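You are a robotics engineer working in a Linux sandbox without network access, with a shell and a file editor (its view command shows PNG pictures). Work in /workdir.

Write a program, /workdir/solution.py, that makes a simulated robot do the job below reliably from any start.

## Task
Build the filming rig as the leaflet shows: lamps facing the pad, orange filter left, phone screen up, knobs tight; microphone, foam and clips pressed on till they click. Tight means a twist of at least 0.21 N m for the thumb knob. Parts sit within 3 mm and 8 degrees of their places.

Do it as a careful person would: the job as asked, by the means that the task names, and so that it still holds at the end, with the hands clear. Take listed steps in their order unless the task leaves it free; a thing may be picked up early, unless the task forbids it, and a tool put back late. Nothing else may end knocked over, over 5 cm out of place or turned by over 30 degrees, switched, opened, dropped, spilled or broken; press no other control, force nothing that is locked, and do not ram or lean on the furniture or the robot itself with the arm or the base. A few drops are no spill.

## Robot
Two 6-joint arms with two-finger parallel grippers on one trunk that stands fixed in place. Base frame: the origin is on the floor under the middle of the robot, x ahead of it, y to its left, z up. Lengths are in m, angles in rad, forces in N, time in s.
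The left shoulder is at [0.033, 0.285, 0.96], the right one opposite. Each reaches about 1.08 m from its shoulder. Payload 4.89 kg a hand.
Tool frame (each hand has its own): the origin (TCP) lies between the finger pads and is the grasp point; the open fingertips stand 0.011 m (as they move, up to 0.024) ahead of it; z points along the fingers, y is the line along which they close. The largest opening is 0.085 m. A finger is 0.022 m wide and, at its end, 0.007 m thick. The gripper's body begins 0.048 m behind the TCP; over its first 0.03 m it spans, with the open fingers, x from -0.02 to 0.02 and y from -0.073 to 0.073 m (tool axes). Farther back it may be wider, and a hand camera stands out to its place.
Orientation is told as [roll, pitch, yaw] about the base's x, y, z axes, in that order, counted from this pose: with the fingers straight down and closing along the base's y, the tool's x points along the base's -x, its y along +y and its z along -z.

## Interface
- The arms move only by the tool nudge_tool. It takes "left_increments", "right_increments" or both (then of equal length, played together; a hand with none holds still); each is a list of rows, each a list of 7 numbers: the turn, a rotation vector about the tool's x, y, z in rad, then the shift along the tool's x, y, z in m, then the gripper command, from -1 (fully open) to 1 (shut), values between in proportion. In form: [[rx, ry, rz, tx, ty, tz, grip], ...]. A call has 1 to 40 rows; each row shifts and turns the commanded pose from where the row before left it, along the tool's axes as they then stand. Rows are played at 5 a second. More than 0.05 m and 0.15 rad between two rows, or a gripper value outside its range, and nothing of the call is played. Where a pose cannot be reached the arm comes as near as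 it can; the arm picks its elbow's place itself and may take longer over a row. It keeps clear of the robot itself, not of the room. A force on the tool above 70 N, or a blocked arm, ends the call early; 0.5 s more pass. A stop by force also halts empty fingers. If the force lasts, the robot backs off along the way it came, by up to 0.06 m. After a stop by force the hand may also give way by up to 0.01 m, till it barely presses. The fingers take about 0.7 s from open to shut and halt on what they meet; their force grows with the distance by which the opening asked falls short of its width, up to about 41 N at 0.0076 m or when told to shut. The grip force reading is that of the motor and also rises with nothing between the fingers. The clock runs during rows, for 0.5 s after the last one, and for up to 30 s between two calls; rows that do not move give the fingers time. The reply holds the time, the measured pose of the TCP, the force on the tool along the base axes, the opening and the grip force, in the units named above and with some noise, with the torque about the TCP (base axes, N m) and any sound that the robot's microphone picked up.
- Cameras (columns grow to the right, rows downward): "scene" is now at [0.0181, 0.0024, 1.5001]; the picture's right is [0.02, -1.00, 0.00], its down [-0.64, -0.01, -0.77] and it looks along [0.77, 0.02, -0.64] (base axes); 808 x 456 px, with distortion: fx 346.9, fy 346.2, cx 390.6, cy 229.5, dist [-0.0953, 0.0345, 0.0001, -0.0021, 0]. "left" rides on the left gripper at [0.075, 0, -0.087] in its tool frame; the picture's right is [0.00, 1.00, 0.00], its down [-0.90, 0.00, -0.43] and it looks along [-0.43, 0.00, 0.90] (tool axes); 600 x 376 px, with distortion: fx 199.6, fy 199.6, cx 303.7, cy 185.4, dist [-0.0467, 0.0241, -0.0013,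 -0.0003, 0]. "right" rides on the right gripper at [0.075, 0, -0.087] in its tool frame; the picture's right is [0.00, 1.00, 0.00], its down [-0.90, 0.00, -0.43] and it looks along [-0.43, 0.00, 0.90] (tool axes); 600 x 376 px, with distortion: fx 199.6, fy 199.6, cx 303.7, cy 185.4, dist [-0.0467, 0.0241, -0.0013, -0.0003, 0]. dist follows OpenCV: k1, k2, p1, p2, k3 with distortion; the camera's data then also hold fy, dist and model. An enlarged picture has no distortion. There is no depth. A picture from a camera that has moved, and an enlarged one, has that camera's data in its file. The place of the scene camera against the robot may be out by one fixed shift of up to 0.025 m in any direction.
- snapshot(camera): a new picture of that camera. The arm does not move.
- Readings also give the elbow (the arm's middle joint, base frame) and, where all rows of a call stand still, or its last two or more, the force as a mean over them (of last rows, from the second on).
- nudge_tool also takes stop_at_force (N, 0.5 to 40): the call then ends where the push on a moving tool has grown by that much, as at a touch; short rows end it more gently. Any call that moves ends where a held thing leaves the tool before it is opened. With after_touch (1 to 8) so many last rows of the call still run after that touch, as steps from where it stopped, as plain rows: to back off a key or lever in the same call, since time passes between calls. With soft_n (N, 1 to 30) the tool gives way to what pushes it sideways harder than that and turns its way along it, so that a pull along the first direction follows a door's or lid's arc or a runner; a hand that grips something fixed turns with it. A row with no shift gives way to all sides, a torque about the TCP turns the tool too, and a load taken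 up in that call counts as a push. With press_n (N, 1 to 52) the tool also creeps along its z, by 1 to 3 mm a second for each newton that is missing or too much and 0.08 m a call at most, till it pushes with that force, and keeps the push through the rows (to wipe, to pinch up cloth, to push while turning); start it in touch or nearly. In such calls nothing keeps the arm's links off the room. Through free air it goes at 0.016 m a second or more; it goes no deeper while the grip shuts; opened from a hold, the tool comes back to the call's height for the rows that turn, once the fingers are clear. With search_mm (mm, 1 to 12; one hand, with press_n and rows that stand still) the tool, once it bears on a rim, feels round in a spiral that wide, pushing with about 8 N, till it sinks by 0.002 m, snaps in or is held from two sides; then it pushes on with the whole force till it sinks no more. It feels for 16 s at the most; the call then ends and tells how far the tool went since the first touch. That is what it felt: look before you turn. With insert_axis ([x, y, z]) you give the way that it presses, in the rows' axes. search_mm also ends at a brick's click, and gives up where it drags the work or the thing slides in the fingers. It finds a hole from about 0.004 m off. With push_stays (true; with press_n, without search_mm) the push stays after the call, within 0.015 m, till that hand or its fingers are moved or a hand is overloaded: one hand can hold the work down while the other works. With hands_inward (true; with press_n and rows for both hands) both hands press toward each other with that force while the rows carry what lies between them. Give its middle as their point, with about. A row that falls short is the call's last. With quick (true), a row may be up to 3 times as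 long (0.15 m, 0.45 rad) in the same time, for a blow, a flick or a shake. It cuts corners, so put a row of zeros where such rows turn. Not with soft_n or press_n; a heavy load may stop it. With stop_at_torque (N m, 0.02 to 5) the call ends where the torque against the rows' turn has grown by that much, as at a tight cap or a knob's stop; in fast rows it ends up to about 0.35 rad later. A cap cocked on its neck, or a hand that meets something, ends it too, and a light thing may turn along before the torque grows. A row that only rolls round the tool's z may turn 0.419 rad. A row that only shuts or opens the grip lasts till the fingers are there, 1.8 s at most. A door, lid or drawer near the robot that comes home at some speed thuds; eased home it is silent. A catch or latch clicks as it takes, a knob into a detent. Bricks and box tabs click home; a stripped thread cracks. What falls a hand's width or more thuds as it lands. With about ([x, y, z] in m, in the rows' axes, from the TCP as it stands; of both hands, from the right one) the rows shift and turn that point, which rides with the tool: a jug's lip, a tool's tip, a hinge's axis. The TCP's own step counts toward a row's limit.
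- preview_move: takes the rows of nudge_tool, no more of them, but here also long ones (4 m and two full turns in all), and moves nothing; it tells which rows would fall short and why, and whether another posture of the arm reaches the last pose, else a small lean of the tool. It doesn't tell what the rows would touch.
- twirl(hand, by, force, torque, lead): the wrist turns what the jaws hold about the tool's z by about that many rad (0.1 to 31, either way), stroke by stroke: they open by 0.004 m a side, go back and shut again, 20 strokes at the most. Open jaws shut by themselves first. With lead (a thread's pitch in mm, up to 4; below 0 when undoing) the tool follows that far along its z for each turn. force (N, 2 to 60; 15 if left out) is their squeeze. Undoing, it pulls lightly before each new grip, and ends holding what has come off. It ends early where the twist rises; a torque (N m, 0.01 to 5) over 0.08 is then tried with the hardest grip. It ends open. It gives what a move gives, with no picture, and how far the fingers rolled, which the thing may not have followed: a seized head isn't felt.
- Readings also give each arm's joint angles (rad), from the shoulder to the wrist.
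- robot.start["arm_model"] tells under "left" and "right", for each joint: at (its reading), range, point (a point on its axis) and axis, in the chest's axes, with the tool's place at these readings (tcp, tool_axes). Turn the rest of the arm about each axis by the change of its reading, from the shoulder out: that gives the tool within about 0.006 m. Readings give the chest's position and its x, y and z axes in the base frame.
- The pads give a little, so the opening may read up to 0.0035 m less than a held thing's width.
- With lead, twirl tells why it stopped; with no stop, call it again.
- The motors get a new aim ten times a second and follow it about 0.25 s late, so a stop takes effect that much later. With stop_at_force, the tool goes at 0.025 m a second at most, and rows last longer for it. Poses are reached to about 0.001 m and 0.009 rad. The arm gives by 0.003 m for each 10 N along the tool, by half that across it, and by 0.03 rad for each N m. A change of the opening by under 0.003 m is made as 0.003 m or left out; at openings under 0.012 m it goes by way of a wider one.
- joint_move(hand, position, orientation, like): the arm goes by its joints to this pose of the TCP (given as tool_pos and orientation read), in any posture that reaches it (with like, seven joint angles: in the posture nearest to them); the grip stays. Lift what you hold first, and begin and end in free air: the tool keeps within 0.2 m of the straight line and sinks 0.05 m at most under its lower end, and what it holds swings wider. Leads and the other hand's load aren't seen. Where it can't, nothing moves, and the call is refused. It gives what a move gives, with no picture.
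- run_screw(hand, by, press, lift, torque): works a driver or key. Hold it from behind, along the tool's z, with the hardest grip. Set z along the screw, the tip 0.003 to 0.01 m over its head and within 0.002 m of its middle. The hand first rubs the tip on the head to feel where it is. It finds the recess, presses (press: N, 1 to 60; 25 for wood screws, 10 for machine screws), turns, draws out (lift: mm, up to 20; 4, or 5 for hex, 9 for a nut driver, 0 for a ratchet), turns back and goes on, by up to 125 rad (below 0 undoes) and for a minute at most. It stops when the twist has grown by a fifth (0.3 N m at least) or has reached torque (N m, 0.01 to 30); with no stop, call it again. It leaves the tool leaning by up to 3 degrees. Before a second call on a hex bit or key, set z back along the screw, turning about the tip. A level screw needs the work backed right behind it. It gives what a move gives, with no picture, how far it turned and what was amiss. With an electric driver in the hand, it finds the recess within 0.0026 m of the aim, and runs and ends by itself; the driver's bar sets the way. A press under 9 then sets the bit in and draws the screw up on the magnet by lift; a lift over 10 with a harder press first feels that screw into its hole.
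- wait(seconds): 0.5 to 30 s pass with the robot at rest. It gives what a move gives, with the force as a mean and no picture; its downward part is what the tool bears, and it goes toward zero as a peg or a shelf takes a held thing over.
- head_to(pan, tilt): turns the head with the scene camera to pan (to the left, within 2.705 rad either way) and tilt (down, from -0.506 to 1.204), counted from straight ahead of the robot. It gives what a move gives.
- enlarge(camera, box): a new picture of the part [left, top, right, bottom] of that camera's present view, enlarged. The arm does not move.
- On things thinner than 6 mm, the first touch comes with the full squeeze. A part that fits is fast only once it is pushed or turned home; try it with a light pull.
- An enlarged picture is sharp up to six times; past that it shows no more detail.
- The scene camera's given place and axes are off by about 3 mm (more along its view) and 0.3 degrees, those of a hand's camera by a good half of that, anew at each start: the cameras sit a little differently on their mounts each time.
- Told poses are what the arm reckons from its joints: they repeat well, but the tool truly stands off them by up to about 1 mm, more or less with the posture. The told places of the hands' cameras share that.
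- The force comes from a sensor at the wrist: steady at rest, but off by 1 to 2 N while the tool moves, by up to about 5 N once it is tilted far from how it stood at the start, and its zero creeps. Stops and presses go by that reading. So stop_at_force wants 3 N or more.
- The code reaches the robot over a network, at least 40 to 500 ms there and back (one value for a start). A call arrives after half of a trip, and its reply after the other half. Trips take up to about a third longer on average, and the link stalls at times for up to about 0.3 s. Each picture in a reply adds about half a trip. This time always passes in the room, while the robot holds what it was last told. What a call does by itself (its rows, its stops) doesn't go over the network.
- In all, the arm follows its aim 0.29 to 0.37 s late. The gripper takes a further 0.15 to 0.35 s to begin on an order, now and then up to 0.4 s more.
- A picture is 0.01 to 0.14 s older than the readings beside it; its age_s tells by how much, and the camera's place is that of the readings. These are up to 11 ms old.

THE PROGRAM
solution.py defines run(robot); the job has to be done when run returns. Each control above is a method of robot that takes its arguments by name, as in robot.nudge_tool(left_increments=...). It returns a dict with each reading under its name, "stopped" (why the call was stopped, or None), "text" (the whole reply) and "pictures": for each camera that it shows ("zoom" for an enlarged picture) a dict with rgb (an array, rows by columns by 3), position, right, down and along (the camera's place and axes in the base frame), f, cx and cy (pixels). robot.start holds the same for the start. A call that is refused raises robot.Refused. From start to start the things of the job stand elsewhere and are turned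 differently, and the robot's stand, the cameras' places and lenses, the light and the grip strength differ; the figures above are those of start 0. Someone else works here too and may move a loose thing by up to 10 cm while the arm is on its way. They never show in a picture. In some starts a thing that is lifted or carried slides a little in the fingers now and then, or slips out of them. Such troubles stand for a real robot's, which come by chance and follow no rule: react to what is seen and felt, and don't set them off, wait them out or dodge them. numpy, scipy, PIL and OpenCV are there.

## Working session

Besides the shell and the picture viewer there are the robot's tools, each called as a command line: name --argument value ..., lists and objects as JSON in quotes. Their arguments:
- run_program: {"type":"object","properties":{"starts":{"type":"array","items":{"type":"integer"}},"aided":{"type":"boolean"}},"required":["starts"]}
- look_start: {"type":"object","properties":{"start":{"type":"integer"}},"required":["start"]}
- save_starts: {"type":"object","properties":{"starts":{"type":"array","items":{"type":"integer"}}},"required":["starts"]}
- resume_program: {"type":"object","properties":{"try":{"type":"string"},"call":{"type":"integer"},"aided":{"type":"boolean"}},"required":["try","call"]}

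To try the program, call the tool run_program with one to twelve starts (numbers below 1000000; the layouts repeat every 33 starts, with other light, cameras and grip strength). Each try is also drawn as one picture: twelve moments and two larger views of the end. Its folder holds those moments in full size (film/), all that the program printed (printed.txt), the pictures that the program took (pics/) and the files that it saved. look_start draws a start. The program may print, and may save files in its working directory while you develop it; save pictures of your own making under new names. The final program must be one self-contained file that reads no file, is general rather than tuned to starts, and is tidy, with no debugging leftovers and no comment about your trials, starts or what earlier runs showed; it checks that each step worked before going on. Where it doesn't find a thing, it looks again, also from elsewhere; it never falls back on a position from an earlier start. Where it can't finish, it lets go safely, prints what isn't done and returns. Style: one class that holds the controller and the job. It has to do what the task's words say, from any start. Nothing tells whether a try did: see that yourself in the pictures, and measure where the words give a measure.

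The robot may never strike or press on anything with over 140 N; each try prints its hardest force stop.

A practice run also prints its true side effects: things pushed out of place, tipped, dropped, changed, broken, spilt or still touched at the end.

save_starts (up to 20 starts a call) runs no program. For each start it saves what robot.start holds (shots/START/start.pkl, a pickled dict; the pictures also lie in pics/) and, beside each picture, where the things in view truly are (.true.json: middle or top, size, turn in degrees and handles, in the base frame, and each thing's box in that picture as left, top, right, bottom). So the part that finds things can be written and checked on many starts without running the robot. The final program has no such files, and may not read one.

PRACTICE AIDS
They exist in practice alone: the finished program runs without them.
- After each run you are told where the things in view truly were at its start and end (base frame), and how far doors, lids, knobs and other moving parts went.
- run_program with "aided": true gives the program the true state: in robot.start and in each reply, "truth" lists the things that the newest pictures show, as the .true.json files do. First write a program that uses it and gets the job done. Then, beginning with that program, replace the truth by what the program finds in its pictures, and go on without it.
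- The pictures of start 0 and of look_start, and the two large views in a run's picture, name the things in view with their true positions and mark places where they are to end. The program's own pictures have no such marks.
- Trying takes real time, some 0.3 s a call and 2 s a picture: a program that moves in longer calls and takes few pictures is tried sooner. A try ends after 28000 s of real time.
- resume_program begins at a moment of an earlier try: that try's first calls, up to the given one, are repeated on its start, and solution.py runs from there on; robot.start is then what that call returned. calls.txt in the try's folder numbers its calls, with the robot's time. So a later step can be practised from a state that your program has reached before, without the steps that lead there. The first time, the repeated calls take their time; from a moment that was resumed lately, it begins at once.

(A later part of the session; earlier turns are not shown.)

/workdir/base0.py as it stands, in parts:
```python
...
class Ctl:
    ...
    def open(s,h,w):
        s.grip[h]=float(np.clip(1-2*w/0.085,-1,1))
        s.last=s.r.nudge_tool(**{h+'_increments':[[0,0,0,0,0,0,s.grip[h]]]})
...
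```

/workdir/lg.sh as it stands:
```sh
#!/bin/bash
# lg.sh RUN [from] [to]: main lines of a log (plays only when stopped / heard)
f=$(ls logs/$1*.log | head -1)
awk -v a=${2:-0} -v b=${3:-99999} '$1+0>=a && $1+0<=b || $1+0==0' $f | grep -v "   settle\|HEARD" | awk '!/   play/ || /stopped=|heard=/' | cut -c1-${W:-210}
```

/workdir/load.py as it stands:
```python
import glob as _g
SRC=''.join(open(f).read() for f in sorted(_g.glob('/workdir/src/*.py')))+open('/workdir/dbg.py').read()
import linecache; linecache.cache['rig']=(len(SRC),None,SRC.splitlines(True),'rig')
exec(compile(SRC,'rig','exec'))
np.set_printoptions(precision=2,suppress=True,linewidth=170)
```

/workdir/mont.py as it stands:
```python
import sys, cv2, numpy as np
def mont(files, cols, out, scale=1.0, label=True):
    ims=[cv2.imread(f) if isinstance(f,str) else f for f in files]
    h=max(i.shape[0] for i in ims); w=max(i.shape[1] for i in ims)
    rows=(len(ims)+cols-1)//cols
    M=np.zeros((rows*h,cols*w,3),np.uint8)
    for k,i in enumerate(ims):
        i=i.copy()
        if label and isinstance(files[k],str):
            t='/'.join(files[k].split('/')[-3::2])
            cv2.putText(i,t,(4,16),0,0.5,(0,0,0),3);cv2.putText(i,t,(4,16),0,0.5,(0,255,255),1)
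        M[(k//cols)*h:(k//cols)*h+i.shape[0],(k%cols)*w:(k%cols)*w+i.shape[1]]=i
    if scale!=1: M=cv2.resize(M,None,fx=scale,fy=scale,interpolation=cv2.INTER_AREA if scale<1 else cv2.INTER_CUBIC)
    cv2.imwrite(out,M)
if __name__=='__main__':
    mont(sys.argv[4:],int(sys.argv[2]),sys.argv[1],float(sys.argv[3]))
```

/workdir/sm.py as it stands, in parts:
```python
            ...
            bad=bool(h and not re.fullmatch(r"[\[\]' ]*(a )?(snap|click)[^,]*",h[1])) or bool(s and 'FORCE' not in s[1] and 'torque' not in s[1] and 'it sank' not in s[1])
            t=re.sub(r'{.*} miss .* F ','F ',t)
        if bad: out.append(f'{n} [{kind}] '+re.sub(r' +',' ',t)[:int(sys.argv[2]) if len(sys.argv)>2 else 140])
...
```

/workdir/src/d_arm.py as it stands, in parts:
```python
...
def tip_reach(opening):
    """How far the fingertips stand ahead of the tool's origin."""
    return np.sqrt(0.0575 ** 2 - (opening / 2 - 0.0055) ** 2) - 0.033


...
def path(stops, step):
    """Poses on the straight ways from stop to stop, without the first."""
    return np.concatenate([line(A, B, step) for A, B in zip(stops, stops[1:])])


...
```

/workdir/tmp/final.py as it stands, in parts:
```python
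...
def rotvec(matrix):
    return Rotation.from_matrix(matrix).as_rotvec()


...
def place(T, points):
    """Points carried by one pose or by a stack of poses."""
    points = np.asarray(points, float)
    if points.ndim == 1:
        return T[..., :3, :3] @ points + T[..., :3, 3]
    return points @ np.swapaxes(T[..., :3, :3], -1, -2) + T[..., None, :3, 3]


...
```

```bash
cd /workdir; W=190 ./lg.sh 028_start19 1190 1420 | grep -v "settle\|   play .* {} \|stroke\|borne\|drift\|stop_at_torque\|knob turned\|peek spread\|recheck\|shares" | cut -c1-170 | head -110
```

```text
   0     0 ==== checkpoint base real 20 cpu 8 MB 187
1191  2934 inspect clip support 0.96 of [0.96 0.96] [0.96 0.96] d [ 0.8 -0.  -2.5] r [  -0.6   -0.2 -179.9] at [ 636. -340.  747.] up [-0. -0.  1.] low 738.2
1191  2934 PLAN right clip 1.22 right True tilt [29.72 34.91] w 71.00
1194  2941 pick clip right gap 85.0 support 0.88 d [ 1.3 -0.2  0.3] r [-0.1 -0.2 -0.2]
1199  2952 hold [0.96 0.89 0.95 0.76 0.96 0.7  0.86] d [ 1.4  0.  -2.6] r [-0.1 -1.2 -0.1] open 70.8 1 SLID
1203  2962 host bridge 2 support 0.70 d [-3.14  0.42  0.78] r [-0.04  0.03 -0.02] lean [-0.59 -4.86]
1205  2963 hold [0.84 0.74 0.79 0.78 0.79 0.77 0.55] d [-0.2  0.   0.1] r [-0.1 -0.9  0.1] open 70.8 4 
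1208  2971    play right 23 {'stop_at_force': 6} miss [ 0.2 -1.8 15.2] [-0.3  0.1 -0.2] F [-0.1 -1.7 -4.9] open 70.8 stopped=stopped in row 14 (right hand): FORCE
1208  2971 IN short 7.3 off [-0.6 -0.3  7.3] r [ 0.   0.3 -0.2] F [-0.1 -1.7 -4.9]
1209  2981    play right 1 {'press_n': 10, 'search_mm': 3, 'insert_axis': [0.4683625917285431, 0.004199491495209278, 0.8835263702575628]} miss [-0.2 -2.2 -0. ] [ 0.8 -0.3
1209  2981 IN searched short 7.3 off [-1.6  0.1  7.3] r [-0.2 -0.8  0.2] F [ 0.3 -2.6  2. ]
1214  2989 host bridge 2 support 0.66 d [0.59 0.12 0.03] r [ 0.03  0.   -0.08] lean [-0.6  -4.89]
1216  2991 hold [0.77 0.67 0.69 0.54 0.71 0.69 0.69] d [-0.2 -0.   0.1] r [-0.  -0.4  0. ] open 70.8 3 
1219  2998    play right 23 {'stop_at_force': 6} miss [-0.5 -1.2 15. ] [-0.2 -0.   0.1] F [ 0.9 -1.3 -4. ] open 70.8 stopped=stopped in row 14 (right hand): FORCE
1219  2998 IN short 7.1 off [-0.   0.3  7.1] r [-0.   0.2  0.1] F [ 0.9 -1.3 -4. ]
1220  3005    play right 1 {'press_n': 10, 'search_mm': 3, 'insert_axis': [0.4625392338912362, 0.004448369932446957, 0.8865876545025047]} miss [-1.9 -1.9 -0. ] [ 0.3 -0.5
1220  3005 IN searched short 7.2 off [-1.5  1.7  7.2] r [-0.5 -0.3 -0.2] F [-0.  -2.1  2. ]
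1225  3013 host bridge 2 support 0.63 d [-1.28  2.41  0.39] r [-0.    0.01  0.04] lean [-0.58 -4.88]
1227  3015 hold [0.78 0.68 0.69 0.69 0.7  0.69 0.71] d [-0.  0.  0.] r [ 0.  -0.1  0. ] open 70.8 3 
1232  3026    play right 23 {'stop_at_force': 6} miss [ 0.1 -1.  14.9] [0.  0.  0.2] F [ 1.3  0.  -3.5] open 70.8 stopped=stopped in row 15 (right hand): FORCE
1232  3026 IN short 6.9 off [ 0.3 -0.2  6.9] r [ 0.  -0.   0.2] F [ 1.3  0.  -3.5]
1233  3030    play right 1 {'press_n': 10, 'search_mm': 3, 'insert_axis': [0.4610930120735235, 0.004230417213813327, 0.8873417254852619]} miss [ 0.9 -2.2 -1.3] [-0.4  0.4
1233  3030 IN searched short 5.7 off [-2.1 -0.7  5.7] r [0.4 0.4 0.1] F [ 0.7 -0.3  2. ]
1238  3038 host bridge 2 support 0.34 d [-1.29  0.72  0.05] r [ 0.02  0.03 -0.11] lean [-0.56 -4.9 ]
1238  3038 TROUBLE the rig is not where it was
1238  3038 ==== checkpoint clip real 1883 cpu 237 MB 396
1269  3102 rig [0.62 0.6 ] d [ 0.4 -0.1 -0.4] r [ 0.2  0.2 -0.2]
1273  3137 base 0.62 d [-1.4 -0.5 -0. ] r [ 0. -0.  0.] at [810. 159. 761.] up [0. 0. 1.] low 740.1
1273  3137 RESULT pad 2 0.97 [0.44 0.43 3.15] 0.6 deg
1273  3137 RESULT microphone 2 0.00 [-1.19  1.17 -0.72] 0.2 deg
1280  3154 RESULT microphone 3 0.97 [ 0.04 -0.12 -0.7 ] 0.2 deg
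1280  3154 RESULT foam 2 0.24 [ 1.32 -1.15 -0.35] 0.3 deg
1286  3163 RESULT foam 3 1.00 [ 0.4   0.32 -0.17] 0.2 deg
1286  3163 RESULT left lamp 2 0.81 [0.56 0.93 2.  ] 0.4 deg
1286  3163 RESULT right lamp 2 0.89 [0.66 0.64 1.82] 0.5 deg
1286  3163 RESULT left battery 2 0.82 [-0.06 -0.11  0.62] 0.5 deg
1286  3163 RESULT right battery 2 0.85 [ 0.43 -0.39 -1.85] 0.2 deg
1286  3163 RESULT orange filter 2 0.95 [0.51 0.04 0.55] 0.5 deg
1286  3163 RESULT blue filter 2 0.70 [-0.08 -0.44 -0.99] 0.3 deg
1286  3163 RESULT left upright 2 0.20 [ 1.97 -1.25  0.49] 0.3 deg
1292  3178 RESULT left upright 3 0.34 [ 2.52 -0.01 -0.11] 0.3 deg
1292  3178 RESULT right upright 2 0.28 [-0.05 -1.81 -0.29] 0.4 deg
1298  3190 RESULT right upright 3 0.31 [ 3.11 -0.83  0.74] 0.6 deg
1298  3190 stock bridge at [1077. -470.  815.] up [ 0.55 -0.59 -0.59] low 739.1 d [ 238.6 -633.5  -91.4] r [-140.6  -48.8   65.2]
1298  3190 stock phone at [ 593. -496.  759.] up [0. 0. 1.] low 754.4 d [-246.  -657.1 -154. ] r [ 0.2  0.5 79.1]
1298  3190 stock upright at [841.  48. 837.] up [ 0.01 -0.    1.  ] low 751.4 d [0. 0. 0.] r [0. 0. 0.]
1298  3190 stock upright at [710. 325. 772.] up [1. 0. 0.] low 762.5 d [-131.7   57.8  -64.6] r [ -0.1 -89.9   0. ]
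1298  3190 stock clip at [986. 216. 752.] up [ 0.97  0.1  -0.22] low 738.9 d [ 147.2   13.3 -162.3] r [-68.6 -93.9  64. ]
1298  3190 stock knob at [ 626. -450.  749.] up [ 0. -0. -1.] low 740.0 d [-213.1 -497.8 -169.6] r [ 101.8 -148.2    0.8]
1298  3190 stock knob at [ 626. -451.  768.] up [-0.  0.  1.] low 758.8 d [-213.5 -717.7 -150.9] r [  0.1  -0.4 -62.2]
1301  3232 hold [1.   0.68 0.96 0.64 1.   0.79 1.  ] d [0.  0.1 1.1] r [ 0.4 -6.1  0.1] open 70.8 3 SLID
1303  3238    play right 18 {'stop_at_force': 4} miss [-0.2 -0.2  3.1] [0.1 0.2 0.2] F [ 2.1  1.  -3.1] open 70.8 stopped=stopped in row 16 (right hand): FORCE
1303  3238 PUT off [-0.3 -0.2  0.1] r [0.1 0.2 0.2] F [ 2.1  1.  -3.1]
1310  3256 inspect upright support 0.82 of [0.32 0.65 0.42 0.41 0.37 0.82] [0.   0.31 0.06 0.09 0.01 0.42] d [-12.1 -62.7 -69.4] r [-69.8 -68.5  69.5] at [829. -15. 768.]
1310  3256 PLAN right upright 0.91 right True tilt [44.83 44.9 ] w 19.70
1314  3275 pick upright right gap 39.7 support 0.60 d [ 0.6 -4.7  0.1] r [0.1 0.1 0.7]
1314  3275 TROUBLE it is not where it was
1314  3275 ==== checkpoint upright real 2152 cpu 356 MB 467
1345  3342 rig [0.82 0.78] d [-0.3 -0.8 -1.3] r [ 0.1  0.2 -0. ]
1349  3360 base 0.81 d [-1.5 -0.5 -0.1] r [ 0.  -0.   0.3] at [809. 158. 761.] up [0. 0. 1.] low 740.8
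1349  3360 RESULT pad 2 0.94 [ 0.86  0.59 -0.7 ] 1.0 deg
1349  3360 RESULT microphone 2 0.92 [ 0.83  0.97 -0.7 ] 0.1 deg
1349  3360 RESULT foam 2 1.00 [ 0.22 -0.43 -0.85] 0.2 deg
1349  3360 RESULT left lamp 2 0.88 [0.97 0.77 0.62] 0.6 deg
1349  3360 RESULT right lamp 2 0.87 [0.82 0.22 0.54] 0.4 deg
1349  3360 RESULT left battery 2 0.94 [ 0.74  0.31 -0.43] 0.5 deg
1349  3360 RESULT right battery 2 0.88 [ 0.04 -0.35 -1.45] 0.1 deg
1349  3360 RESULT orange filter 2 0.93 [ 0.39 -0.12  0.8 ] 0.6 deg
1349  3360 RESULT blue filter 2 0.91 [-0.43 -0.75 -0.72] 0.3 deg
1349  3360 stock bridge at [1077. -470.  815.] up [ 0.55 -0.59 -0.59] low 739.1 d [0. 0. 0.] r [0. 0. 0.]
1349  3360 stock phone at [ 610. -219.  758.] up [ 0.01 -0.46 -0.89] low 741.0 d [ 17.7 276.5  -1.3] r [-99.4 121.6 -24.8]
1349  3360 stock upright at [829. -15. 768.] up [-0.02 -1.    0.  ] low 757.6 d [0. 0. 0.] r [0. 0. 0.]
1349  3360 stock upright at [710. 325. 772.] up [1. 0. 0.] low 762.5 d [0. 0. 0.] r [0. 0. 0.]
1349  3360 stock clip at [986. 216. 752.] up [ 0.97  0.1  -0.22] low 738.9 d [0. 0. 0.] r [0. 0. 0.]
1349  3360 stock knob at [ 626. -450.  749.] up [ 0. -0. -1.] low 740.0 d [0. 0. 0.] r [0. 0. 0.]
1349  3360 stock knob at [ 626. -451.  768.] up [-0.  0.  1.] low 758.8 d [0. 0. 0.] r [0. 0. 0.]
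1354  3406 inspect upright support 0.77 of [0.77 0.77] [0.46 0.46] d [0.5 2.4 2. ] r [90.3 -0.2  0. ] at [830. -12. 770.] up [ 1.   -0.01 -0.  ] low 759.8
1354  3406 PLAN right upright 0.87 left True tilt [45.09 45.23] w 19.70
1358  3423 pick upright left gap 39.7 support 0.80 d [-0.1 -5.7 -0. ] r [ 0.1 -0.   0. ]
1362  3432 TROUBLE the fingers did not close on it
1362  3432 ==== checkpoint upright real 2267 cpu 420 MB 467
1367  3443 inspect upright support 0.74 of [0.54 0.62 0.64 0.62 0.66 0.74] [0.29 0.36 0.39 0.38 0.39 0.48] d [86.2  9.6 12.5] r [-23.3 135.5 104.2] at [796. 335. 785.] up
1367  3443 PLAN right upright 0.66 left True tilt [32.51 45.23] w 19.70
1370  3455 pick upright left gap 39.7 support 0.51 d [ 0.1  4.8 -0. ] r [-0.1  0.   0.4]
1370  3455 TROUBLE it is not where it was
1370  3455 ==== checkpoint upright real 2280 cpu 426 MB 467
1402  3516 rig [0.82 0.8 ] d [ 0.9  1.5 -0.9] r [ 0.1  0.2 -0. ]
1406  3535 base 0.85 d [ 0.5 -1.6 -0.1] r [ 0.  -0.   0.2] at [811. 158. 761.] up [0. 0. 1.] low 740.6
1406  3535 RESULT pad 2 0.96 [0.82 0.26 1.3 ] 0.8 deg
1406  3535 RESULT microphone 2 1.00 [ 0.72  0.75 -0.7 ] 0.1 deg
1406  3535 RESULT foam 2 0.98 [ 0.1  -0.17 -0.88] 0.2 deg
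1406  3535 RESULT left lamp 2 0.84 [0.74 0.8  0.14] 0.8 deg
1406  3535 RESULT right lamp 2 0.85 [ 0.54 -0.07  1.07] 0.5 deg
1406  3535 RESULT left battery 2 0.95 [ 0.61 -0.21 -0.7 ] 0.5 deg
1406  3535 RESULT right battery 2 0.95 [-0.17 -0.45 -2.16] 0.2 deg
1406  3535 RESULT orange filter 2 0.89 [ 0.11 -0.31 -0.32] 0.5 deg
1406  3535 RESULT blue filter 2 0.88 [-0.77 -0.63 -1.65] 0.4 deg
1406  3535 stock bridge at [1077. -470.  815.] up [ 0.55 -0.59 -0.59] low 739.1 d [0. 0. 0.] r [0. 0. 0.]
1406  3535 stock phone at [ 610. -219.  758.] up [ 0.01 -0.46 -0.89] low 741.0 d [0. 0. 0.] r [0. 0. 0.]
1406  3535 stock upright at [830. -18. 770.] up [ 1.   -0.01 -0.  ] low 759.7 d [0. 0. 0.] r [0. 0. 0.]
1406  3535 stock upright at [796. 335. 785.] up [-0.26  0.93  0.27] low 750.3 d [0. 0. 0.] r [0. 0. 0.]
1406  3535 stock clip at [986. 216. 752.] up [ 0.97  0.1  -0.22] low 738.9 d [0. 0. 0.] r [0. 0. 0.]
1406  3535 stock knob at [759. 213. 766.] up [ 0.86 -0.35 -0.38] low 747.8 d [133.1 663.4  16.6] r [ -80.6  -38.2 -128.4]
1406  3535 stock knob at [861.  44. 799.] up [ 0.02  0.98 -0.21] low 781.4 d [235.4 495.   30.9] r [  22.6 -100.4  -20.2]
1411  3580 inspect upright support 0.79 of [0.76 0.79] [0.32 0.38] d [ -4.6   0.9 -13.3] r [0.6 0.8 0.1] at [825. -17. 757.] up [1.   0.   0.01] low 745.7
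1411  3580 PLAN left upright 1.64 left True tilt [44.34 44.91] w 19.70
1415  3594 pick upright left gap 39.7 support 0.71 d [ 0.9 -1.   0.2] r [0.  0.2 0.3]
1415  3594 TROUBLE it is not where it was
1415  3594 ==== checkpoint upright real 2393 cpu 493 MB 467
```

```bash
cd /workdir; W=200 ./lg.sh 028_start19 1232 1250 | cut -c1-230;  grep -n "heard" logs/028_start19.log | awk '$2>1100' | sed 's/{.*} miss/ miss/' | cut -c1-200; ls runs/028_start19/ov | awk -F_ '$1>1225 && $1<1240' | grep jpg; ls runs/028_start19/ov | awk -F_ '$1>730 && $1<770' | grep jpg
```

```text
   0     0 ==== checkpoint base real 20 cpu 8 MB 187
1232  3026    play right 23 {'stop_at_force': 6} miss [ 0.1 -1.  14.9] [0.  0.  0.2] F [ 1.3  0.  -3.5] open 70.8 stopped=stopped in row 15 (right hand): FORCE
1232  3026 IN short 6.9 off [ 0.3 -0.2  6.9] r [ 0.  -0.   0.2] F [ 1.3  0.  -3.5]
1233  3030    play right 1 {'press_n': 10, 'search_mm': 3, 'insert_axis': [0.4610930120735235, 0.004230417213813327, 0.8873417254852619]} miss [ 0.9 -2.2 -1.3] [-0.4  0.4  0.1] F [ 0.6 -1.4 -4.1] open
1233  3030 IN searched short 5.7 off [-2.1 -0.7  5.7] r [0.4 0.4 0.1] F [ 0.7 -0.3  2. ]
1238  3038   peek spread 0.34
1238  3038 host bridge 2 support 0.34 d [-1.29  0.72  0.05] r [ 0.02  0.03 -0.11] lean [-0.56 -4.9 ]
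1238  3038 TROUBLE the rig is not where it was
1238  3038 ==== checkpoint clip real 1883 cpu 237 MB 396
1448:1091  2710    HEARD ['heard: snap']
1449:1091  2710    play left 19  miss [-0.6  0.2 15. ] [-0.5  0.5  0. ] F [-0.1  0.4 -0.4] open 70.8 stopped=stopped in row 16 (left hand): FORCE heard=snap
1642:1233  3030    HEARD ['heard: snap']
1643:1233  3030    play right 1  miss [ 0.9 -2.2 -1.3] [-0.4  0.4  0.1] F [ 0.6 -1.4 -4.1] open 70.8 stopped=stopped in row 1 (right hand): it sank and bears again, or is held from two sides; the comm
1725:1299  3227    HEARD ['heard: pop, crash, thud, thud']
1726:1299  3227    play left 29  miss [-0.4 -0.7  0.1] [ 0.   0.1 -0. ] F [ 0.6  0.2 -1.7] open 84.7 heard=pop, crash, thud, thud
1227_hold0.jpg
1238_host0.jpg
1238_host1.jpg
0731_hold0.jpg
0741_result0.jpg
0746_inspect0.jpg
0746_inspect1.jpg
0750_pick0.jpg
0755_hold0.jpg
0759_host0.jpg
0759_host1.jpg
0761_hold0.jpg
0769_result0.jpg
```

```bash
cd /workdir; export OMP_NUM_THREADS=1 PYTHONPATH=.:$PYTHONPATH; d=runs/028_start19/ov; python mont.py tmp/m.png 3 0.75 $d/0741_result0.jpg $d/0759_host0.jpg $d/0759_host1.jpg $d/0864_host0.jpg $d/0962_host0.jpg $d/0962_host1.jpg; W=200 ./lg.sh 028_start19 737 741 | cut -c1-250; W=200 ./lg.sh 028_start19 770 846 | grep "stroke\|borne\|knob turned" | cut -c1-150
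```

```text
   0     0 ==== checkpoint base real 20 cpu 8 MB 187
 737  1741    play left 30 {'stop_at_force': 6} miss [ 0.1 -0.4 18.6] [-0.5 -0.3  0.2] F [ 0.4 -0.1  0. ] open 10.3 stopped=stopped in row 17 (left hand): FORCE
 737  1741 IN short 10.7 off [ 0.6  0.3 10.7] r [ 0.3 -0.5  0.2] F [ 0.4 -0.1  0. ]
 738  1745    play left 1 {'press_n': 10, 'search_mm': 3, 'insert_axis': [-0.004622357620511189, 0.003076008412582447, 0.999984585872339]} miss [ -0.1  -0.8 -11.9] [ 5.4 -0.5 -0.1] F [ 0.3 -0.4 -0.3] 
 738  1745 IN searched short -1.2 off [-0.8  0.  -1.2] r [ 0.5  5.4 -0.1] F [-0.1 -0.1  3.1]
 741  1748 RESULT bridge 1 0.81 [ 0.77  0.62 -1.36] 5.1 deg
 741  1748 ==== checkpoint knob real 1140 cpu 199 MB 396
 772  1826 knob turned 0.0 support 1.00 d [-1.5  0.1  0. ] r [-0. -0. -0.] [840.05  48.67 915.62]
 786  1864   stroke done 30.0 False [0.] open 31.9
 787  1866   borne 0.03 turned 3.93
 791  1886   stroke done 30.0 False [0.] open 31.2
 792  1888   borne 0.02 turned 7.85
 794  1895 knob turned 7.9 support 1.00 d [-0.4 -0.2  0. ] r [-0.  0.  0.] [839.68  48.5  914.16]
 797  1907   stroke done 30.0 False [0.] open 31.9
 798  1908   borne 0.02 turned 11.78
 802  1928   stroke done 30.0 False [0.] open 31.2
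 803  1929   borne 0.03 turned 15.71
 805  1936 knob turned 15.7 support 1.00 d [-0.   0.1  0.2] r [-0.  0.  0.] [839.67  48.57 912.88]
 808  1949   stroke done 30.0 False [0.] open 31.9
 809  1950   borne 0.02 turned 19.63
 814  1971   stroke done 30.0 False [0.] open 31.2
 815  1972   borne 0.02 turned 23.56
 817  1979 knob turned 23.6 support 1.00 d [-0.2 -0.1 -0.1] r [-0.  0.  0.] [839.48  48.51 911.29]
 820  1993   stroke done 30.0 False [0.] open 31.9
 821  1995   borne 0.02 turned 27.49
 826  2017   stroke done 30.0 False [0.] open 30.7
 827  2019   borne 0.02 turned 31.42
 829  2026 knob turned 31.4 support 1.00 d [ 0.1 -0.1 -0.3] r [-0.  0.  0.] [839.57  48.38 909.53]
 832  2038   stroke done 30.0 False [0.] open 31.9
 833  2040   borne 0.02 turned 35.34
 844  2069   stroke done 21.7 True [0.   0.12 0.2  0.26 0.31 0.3  0.35 0.35] open 30.7
 845  2070   borne 0.33 turned 38.18
```

View /workdir/tmp/m.png

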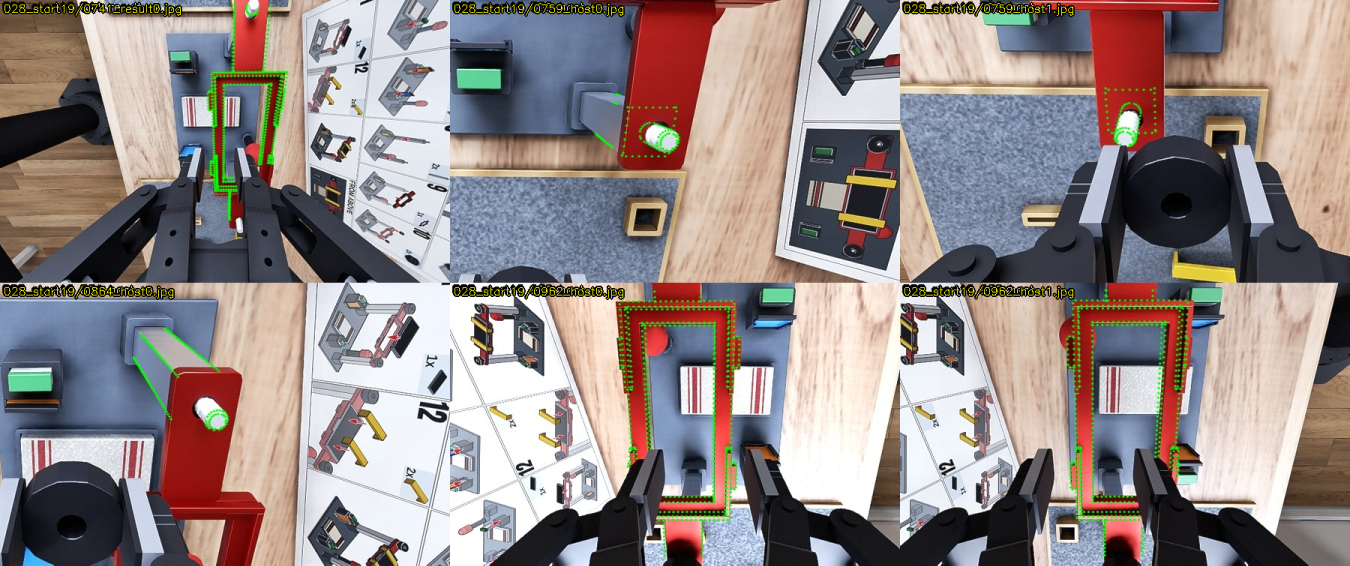

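```bash
cd /workdir; export OMP_NUM_THREADS=1 PYTHONPATH=.:$PYTHONPATH; W=200 ./lg.sh 028_start19 38 325 | grep "inspect\|pick\|hold\|host\|IN \|PLAN\|RESULT pad" | cut -c1-150 | head -64; cat > tmp/t.py <<'E'
from dev import *
for f in sorted(glob.glob('runs/028_start19/ov/0[0-3]*_hold*.pkl')):
    n=int(os.path.basename(f)[:4])
    if n>322: break
    T=pickle.load(open(f,'rb'))[1][0]; tips=np.array([(x*MM,y*.029,tip_reach(.058)) for x in (-6,6) for y in (-1,1)])
    print(n,(1000*place(inv(T),tips)[:,2]).round(1),np.degrees(rotvec(T[:3,:3]@np.round(T[:3,:3]).T)).round(1),end=' | ')
E
python tmp/t.py
```

```text
  42   133 inspect pad support 0.99 of [0.99 0.99 1.  ] [0.89 0.9  0.69] d [ 1.1 -1.3 -4.4] r [ 0.3  0.  -0.1] at [917. 563. 754.] up [0.   0.01 1.  ]
  42   133 PLAN pad 1.39 left True tilt [0.29 0.  ] w 58.20
  46   146 pick pad left gap 78.2 support 1.00 d [1.1 0.8 0.5] r [-0.6 -0.1  0. ]
  53   160 hold [0.98 0.98] d [ 1.  -0.2 -0.2] r [ 0.1  0.1 -0.3] open 58.1 1 
  57   172 host base 2 support 0.91 d [1.14 0.62 0.66] r [ 0.06 -0.05 -0.  ] lean [-0.05 -0.06]
  59   174 hold [0.98 0.98] d [ 0.   0.2 -0.1] r [-0.   0.1 -0.1] open 58.1 4 
  64   184 IN short 3.0 off [-0.2  0.1  3. ] r [0.1 0.1 0.1] F [0.3 0.1 0.4]
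  65   190 IN searched short 3.1 off [-0.2  0.2  3.1] r [-0.3  0.2  0.2] F [-0.7 -0.4  6.5]
  70   198 host base 2 support 0.92 d [-0.1   0.07  0.04] r [-0.06  0.04 -0.02] lean [-0.01 -0.  ]
  72   200 hold [0.98 0.98] d [-0.   0.1 -0. ] r [-0.  0.  0.] open 58.1 3 
  78   212 IN short 2.9 off [-0.3  0.   2.9] r [0.2 0.1 0.1] F [ 0.1 -0.2  0.6]
  79   218 IN searched short 3.1 off [-0.2 -0.4  3.1] r [0.5 0.1 0.1] F [-1.2  1.2  7.1]
  84   226 host base 2 support 0.91 d [ 0.04  0.02 -0.14] r [-0.03  0.06  0.  ] lean [0.05 0.02]
  86   228 hold [0.98 0.98] d [-0.  0.  0.] r [-0. -0.  0.] open 58.1 3 
  89   234 IN short 3.7 off [ 0.8 -0.4  3.7] r [-0.3 -0.1  0.1] F [-0.1  0.6  0.4]
  90   241 IN searched short 3.0 off [1.3 0.3 3. ] r [ 0.   0.  -0.3] F [-0.5  0.6  6.7]
  95   249 host base 2 support 0.86 d [-0.13 -0.09 -0.1 ] r [ 0.05 -0.03  0.  ] lean [ 0.02 -0.02]
  97   251 hold [0.98 0.98] d [0. 0. 0.] r [0. 0. 0.] open 58.1 3 
 102   261 IN short 3.2 off [-0.9  0.1  3.2] r [0.1 0.1 0.1] F [ 0.2 -0.1  0.2]
 103   268 IN searched short 3.3 off [-1.6  0.5  3.3] r [-0.1 -0.2 -0. ] F [-0.1 -0.8  6.7]
 108   275 host base 2 support 0.88 d [-0.01 -0.08  0.1 ] r [ 0.02 -0.01  0.01] lean [ 0.01 -0.04]
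 110   277 hold [0.97 0.97] d [-0.  0. -0.] r [-0. -0.  0.] open 58.1 3 
 112   281 IN short 4.2 off [-0.3  0.5  4.2] r [-0.2 -0.2  0. ] F [-0.8  0.2  0.5]
 113   290 IN searched short 3.1 off [0.2 0.7 3.1] r [0.  0.1 0.6] F [-0.1  0.4  6.7]
 118   297 host base 2 support 0.88 d [ 0.08 -0.09 -0.07] r [ 0.01  0.   -0.01] lean [ 0.01 -0.05]
 120   300 hold [0.98 0.98] d [0. 0. 0.] r [ 0.  -0.   0.1] open 58.1 3 
 123   306 IN short 3.2 off [-0.  -0.7  3.2] r [0.  0.1 0.1] F [0.5 0.3 1. ]
 124   312 IN searched short 3.0 off [-0.2 -2.   3. ] r [0.3 0.1 0.2] F [-0.6  0.6  7.2]
 127   319 hold [0.97 0.97] d [-0.  -0.1  0.1] r [-0.  -0.1  0. ] open 58.1 1 
 135   335 inspect pad support 0.83 of [0.83 0.74 0.82] [0.69 0.61 0.54] d [ 1.2 -0.4 -0.6] r [-1.8  0.1 -0.1] at [637. 260. 746.] up [ 0.   -0.03  1.
 135   335 PLAN pad 0.92 left True tilt [1.86 0.05] w 58.20
 138   341 pick pad left gap 78.2 support 0.97 d [ 0.  -0.5 -0.1] r [0.9 0.  0.1]
 143   352 hold [0.95 0.95] d [ 0.5  0.  -0.7] r [ 0.2  0.7 -0. ] open 58.1 1 
 147   361 host base 2 support 0.91 d [0.06 0.25 0.07] r [-0.02 -0.02  0.01] lean [-0.01 -0.03]
 149   364 hold [0.98 0.98] d [ 0.2  0.1 -0.3] r [ 0.   0.2 -0.1] open 58.1 4 
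 152   370 IN short 4.0 off [0.4 0.2 4. ] r [-0.1 -0.1 -0.1] F [0.3 0.3 0.1]
 153   376 IN searched short 3.9 off [-0.1 -0.2  3.9] r [0.2 0.2 0.7] F [-0.3  0.8  6.9]
 158   383 host base 2 support 0.89 d [-0.02 -0.18  0.19] r [ 0.02  0.03 -0.01] lean [ 0.02 -0.05]
 160   386 hold [0.98 0.98] d [ 0.  0. -0.] r [-0.1  0.   0. ] open 58.1 3 
 164   394 IN short 3.9 off [-0.1  0.3  3.9] r [-0.1  0.  -0.3] F [-0.3  0.3  0.5]
 165   401 IN searched short 3.8 off [-0.4  0.4  3.8] r [-0.8  0.1 -0.3] F [ 0.  -0.6  6.7]
 170   409 host base 2 support 0.93 d [0.   0.21 0.04] r [-0.08  0.   -0.02] lean [0.02 0.03]
 172   411 hold [0.98 0.98] d [-0.  0.  0.] r [-0. -0. -0.] open 58.1 3 
 178   423 IN short 3.7 off [0.5 0.1 3.7] r [-0.1  0.1  0.1] F [0.3 0.6 1. ]
 179   435 IN searched short 5.1 off [8.6 2.6 5.1] r [ 0.1 -0.1 -3.5] F [-0.4  1.2  7. ]
 184   442 host base 2 support 0.91 d [-0.11 -0.15 -0.05] r [ 0.04 -0.    0.03] lean [ 0.02 -0.01]
 186   444 hold [0.98 0.98] d [ 0.  0. -0.] r [-0.  -0.  -0.1] open 58.1 3 
 190   452 IN short 3.7 off [-0.6 -0.4  3.7] r [-0.2  0.1  0.1] F [0.1 0.  0.3]
 191   470 IN searched short 3.8 off [-0.5  3.4  3.8] r [ 0.9 -0.2  0.5] F [-0.3  0.4  6.8]
 196   477 host base 2 support 0.92 d [ 0.16  0.1  -0.09] r [ 0.01 -0.04 -0.02] lean [-0.02 -0.02]
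 198   480 hold [0.98 0.98] d [ 0.2  0.  -0. ] r [0.  0.1 0.4] open 58.1 3 
 203   489 IN short 4.0 off [-0.4  0.5  4. ] r [-0.3  0.2  0.2] F [-0.4  0.1  0.9]
 204   495 IN searched short 4.2 off [0.2 2.  4.2] r [-0.3  0.   0.1] F [-0.7 -0.5  6.8]
 209   502 host base 2 support 0.88 d [ 0.03 -0.11 -0.02] r [ 0.05 -0.03  0.02] lean [-0.05 -0.07]
 211   504 hold [0.98 0.98] d [-0. -0. -0.] r [ 0. -0. -0.] open 58.1 3 
 216   514 IN short 4.0 off [ 0.1 -0.5  4. ] r [-0.   0.1  0. ] F [-0.1  0.   1.1]
 217   532 IN searched short 3.9 off [-0.4  6.9  3.9] r [ 1.1 -0.1  0. ] F [-0.3  0.4  6.7]
 220   540 hold [0.96 0.96] d [-0.1 -0.1  0.2] r [ 0.1  0.1 -0. ] open 58.1 1 
 228   555 inspect pad support 0.81 of [0.8  0.81 0.94] [0.67 0.68 0.59] d [ 1.  -0.9 -1.2] r [   0.6    1.1 -180. ] at [636. 259. 746.] up [-0.01 -0.
 228   555 PLAN pad 0.96 left True tilt [0.86 0.08] w 58.20
 231   567 pick pad left gap 78.2 support 0.94 d [-1.8  0.7  0.3] r [ 0.2  0.  -0.1]
 236   578 hold [0.97 0.97] d [-1.3 -0.1 -0.5] r [-0.2  0.6  0. ] open 58.1 1 
 240   587 host base 2 support 0.88 d [-0.07 -0.02 -0.02] r [ 0.    0.02 -0.02] lean [-0.03 -0.07]
 242   590 hold [0.97 0.97] d [ 0.1  0.1 -0.2] r [-0.2  0.2 -0.1] open 58.1 4 
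53 [2.2 2.3 2.2 2.3] [ 0.1  0.1 -0.3] | 59 [2.1 2.2 2.1 2.2] [ 0.1  0.2 -0.4] | 72 [2.1 2.2 2.1 2.1] [ 0.1  0.2 -0.4] | 86 [2.1 2.2 2.1 2.1] [ 0.   0.2 -0.3] | 97 [2.1 2.2 2.1 2.2] [ 0.1  0.2 -0.3] | 110 [2.1 2.2 2.1 2.1] [ 0.1  0.2 -0.3] | 120 [2.1 2.2 2.1 2.2] [ 0.1  0.2 -0.2] | 127 [2.2 2.3 2.2 2.3] [ 0.1  0.  -0.2] | 143 [1.7 1.9 1.6 1.8] [ 0.2  0.7 -0. ] | 149 [1.4 1.6 1.2 1.4] [ 0.2  0.9 -0.1] | 160 [1.4 1.6 1.2 1.4] [ 0.1  0.9 -0.1] | 172 [1.4 1.6 1.2 1.4] [ 0.1  0.9 -0.1] | 186 [1.4 1.6 1.2 1.4] [ 0.1  0.9 -0.2] | 198 [1.4 1.6 1.2 1.3] [0.2 1.  0.2] | 211 [1.4 1.6 1.2 1.4] [0.2 1.  0.2] | 220 [1.5 1.8 1.3 1.5] [0.3 1.1 0.2] | 236 [2.1 1.9 2.  1.7] [-0.2  0.6  0. ] | 242 [2.  1.5 1.8 1.3] [-0.5  0.8 -0. ] | 253 [2.  1.5 1.8 1.3] [-0.5  0.8 -0.1] | 309 [2.7 2.7 2.7 2.8] [ 0.1 -0.1 -0.6] | 315 [2.7 2.7 2.8 2.8] [ 0.  -0.2 -0.8] | 
```

```bash
cd /workdir; for f in logs/02[5-8]_*.log; do awk -v f=$(basename $f .log) '/PLAN pad/{p=1} /PLAN microphone/{p=0} p&&/ IN /{s=s" "($4=="searched"?"S"$6:$5)} p&&/RESULT pad/{s=s" => "$6" "$7$8" "$9" "$10" "$11" "$12} END{if(s)print f,s}' $f | cut -c1-150; done; echo; for f in logs/02[5-8]_*.log; do awk -v f=$(basename $f .log) '/PLAN bridge/{p=1} /PLAN (left|right) knob/{p=0} p&&/ IN /{s=s" "($4=="searched"?"S"$6:$5)} p&&/RESULT bridge/{s=s" => "$6" "$7$8" "$9" "$10" "$11" "$12} END{if(s)print f,s}' $f | cut -c1-150; done;  echo; for f in logs/02[5-8]_*.log; do awk -v f=$(basename $f .log) '/PLAN phone/{p=1} /PLAN (left|right) clip/{p=0} p&&/ IN /{s=s" "($4=="searched"?"S"$6:$5)} p&&/RESULT phone/{s=s" => "$6" "$7$8" "$9" "$10" "$11" "$12} END{if(s)print f,s}' $f | cut -c1-150; done
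```

```text
026_start1  2.8 => 0.99 [-0.63-0.2 0.63] 0.1 deg 
026_start12  1.0 => 1.00 [-0.210.4 0.29] 0.3 deg 
026_start2  5.0 S2.2 => 0.95 [0.590.58 0.56] 0.3 deg 
026_start4  1.4 => 0.99 [-0.080.1 0.06] 0.2 deg 
026_start5  2.3 => 1.00 [-0.520.46 0.36] 0.4 deg 
027_start10  1.7 => 1.00 [-0.80.21 -0.28] 0.1 deg 
027_start14  1.0 => 0.99 [-0.050.16 0.14] 0.2 deg 
027_start16  2.2 => 0.99 [-0.120.58 0.59] 0.1 deg 
027_start45  1.2 => 1.00 [0.490.36 0.01] 0.3 deg 
027_start6  4.9 S3.0 5.0 S2.8 => 0.99 [0.68 -0.49 0.36] 0.2 deg
027_start8  2.8 => 1.00 [0.410.83 0.31] 0.1 deg 
027_start9  3.5 S2.6 => 0.99 [-0.230.07 0.33] 0.5 deg 
028_start13  5.3 S3.0 5.1 S2.9 => 1.00 [0.64 -0.47 0.28] 0.3 deg
028_start15  1.3 => 0.99 [-0.64-0.23 0.06] 0.2 deg 
028_start17  1.7 => 0.99 [-0.33-0.08 0.5 ] 0.2 deg
028_start18  3.1 S3.0 3.0 S3.1 3.1 S3.2 5.2 S2.8 => 1.00 [-0.14-0.46 -0.07] 0.4 deg 
028_start19  3.0 S3.1 2.9 S3.1 3.7 S3.0 3.2 S3.3 4.2 S3.1 3.2 S3.0 4.0 S3.9 3.9 S3.8 3.7 S5.1 3.7 S3.8 4.0 S4.2 4.0 S3.9 3.8 S3.9 3.8 S3.8 2.3 => 0.99
028_start21  5.2 S2.6 => 0.99 [0.120.19 1.02] 0.5 deg 
028_start22  2.8 => 0.99 [-0.20.4 0.47] 0.2 deg 
028_start4  1.9 => 0.99 [0.0.05 0.25] 0.2 deg 

025_start29  0.5 => 0.94 [0.190.6 0.39] 0.2 deg 
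026_start1  -0.3 => 0.84 [-0.130.29 -1.38] 0.6 deg 
026_start12  -0.4 => 0.86 [0.34 0.26 -0.84] 0.3 deg
026_start2  -0.8 => 0.87 [-0.76-0.53 -1.13] 0.6 deg 
026_start4  10.8 S-0.6 => 0.82 [-0.331.06 0. ] 0.4 deg
026_start5  -0.2 => 0.89 [0.36 -0.42 -0.29] 0.4 deg
027_start10  -0.9 => 0.89 [-0.06-0.12 -0.72] 0.2 deg 
027_start14  -0.3 => 0.94 [-0.480.31 -0.06] 0.5 deg 
027_start16  -0.1 => 0.92 [-0.66-0.09 -0.28] 0.2 deg 
027_start45  -0.0 => 0.87 [0.11 -0.17 -0.3 ] 0.4
027_start6  -0.3 => 0.92 [0.79 0.25 -0.27] 0.2 deg
027_start8  0.3 => 0.87 [-0.48-0.53 -0.53] 0.1 deg 
027_start9  -0.8 => 0.86 [-0.13-0.18 -1.02] 0.1 deg 
028_start13  21.9 S12.0 -0.8 => 0.91 [-0.161.62 -1.61] 0.4 deg 
028_start15  -0.7 => 0.86 [-0.340.24 -0.66] 0.3 deg 
028_start17  -0.9 => 0.83 [-0.46-0.79 -0.77] 0.3 deg 
028_start18  0.0 => 0.88 [-0.140.28 -0.65] 0.3 deg 
028_start19  10.7 S-1.2 => 0.81 [0.77 0.62 -1.36] 5.1 deg
028_start21  -0.2 => 0.87 [0.44 -0.32 -0.49] 0.4 deg
028_start22  -0.6 => 0.94 [-0.35-0.2 -0.6 ] 0.3 deg
028_start4  -0.6 => 0.93 [-0.82-0.01 -0.84] 0.4 deg 

026_start1  5.6 S3.2 => 1.00 [1.440.16 0.53] 0.5 deg 
026_start12  0.3 => 1.00 [-0.190.45 -0.08] 0.3 deg 
026_start2  2.3 => 1.00 [-0.36-1.42 0.38] 0.3 deg 
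026_start4  2.5 => 1.00 [-1.19-0.9 -0.09] 0.3 deg 
026_start5  3.9 => 0.99 [-0.61-1.08 0.2 ] 0.5 deg
027_start10  1.3 => 0.90 [0.180.57 0.13] 0.2 deg 
027_start14  1.6 => 1.00 [-0.15-0.19 0.11] 0.6 deg 
027_start16  2.1 => 1.00 [-0.53-0.48 0.34] 0.2 deg 
027_start45  5.0 S1.1 => 1.00 [0.51 1.33 -0.13] 1.0 deg
027_start6  2.0 => 1.00 [0.87 -0.01 0.54] 0.4 deg
027_start8  2.0 => 0.97 [0.24 -0.23 0.57] 0.1 deg
027_start9  5.5 S2.3 => 0.87 [1.03 1.97 -0.01] 0.8 deg
028_start13  1.5 => 0.92 [0.320.46 0.37] 0.2 deg 
028_start15  2.5 => 0.98 [0.12 -0.03 0.77] 0.6 deg
028_start17  6.4 S1.2 => 0.90 [-1.47-0.4 1.67] 0.5 deg 
028_start18  3.9 => 0.98 [-0.05-0.17 1.18] 0.1 deg 
028_start19  12.0 S4.6 10.4 S2.8 => 0.93 [0.2 -1.09 1.99] 5.5 deg
028_start21  1.4 => 1.00 [-1.36-1.04 -0.15] 0.4 deg 
028_start22  2.9 => 1.00 [0.45 -1.01 0.86] 0.1 deg
028_start4  2.0 => 1.00 [-1.69-0.86 -0.33] 0.7 deg 
```

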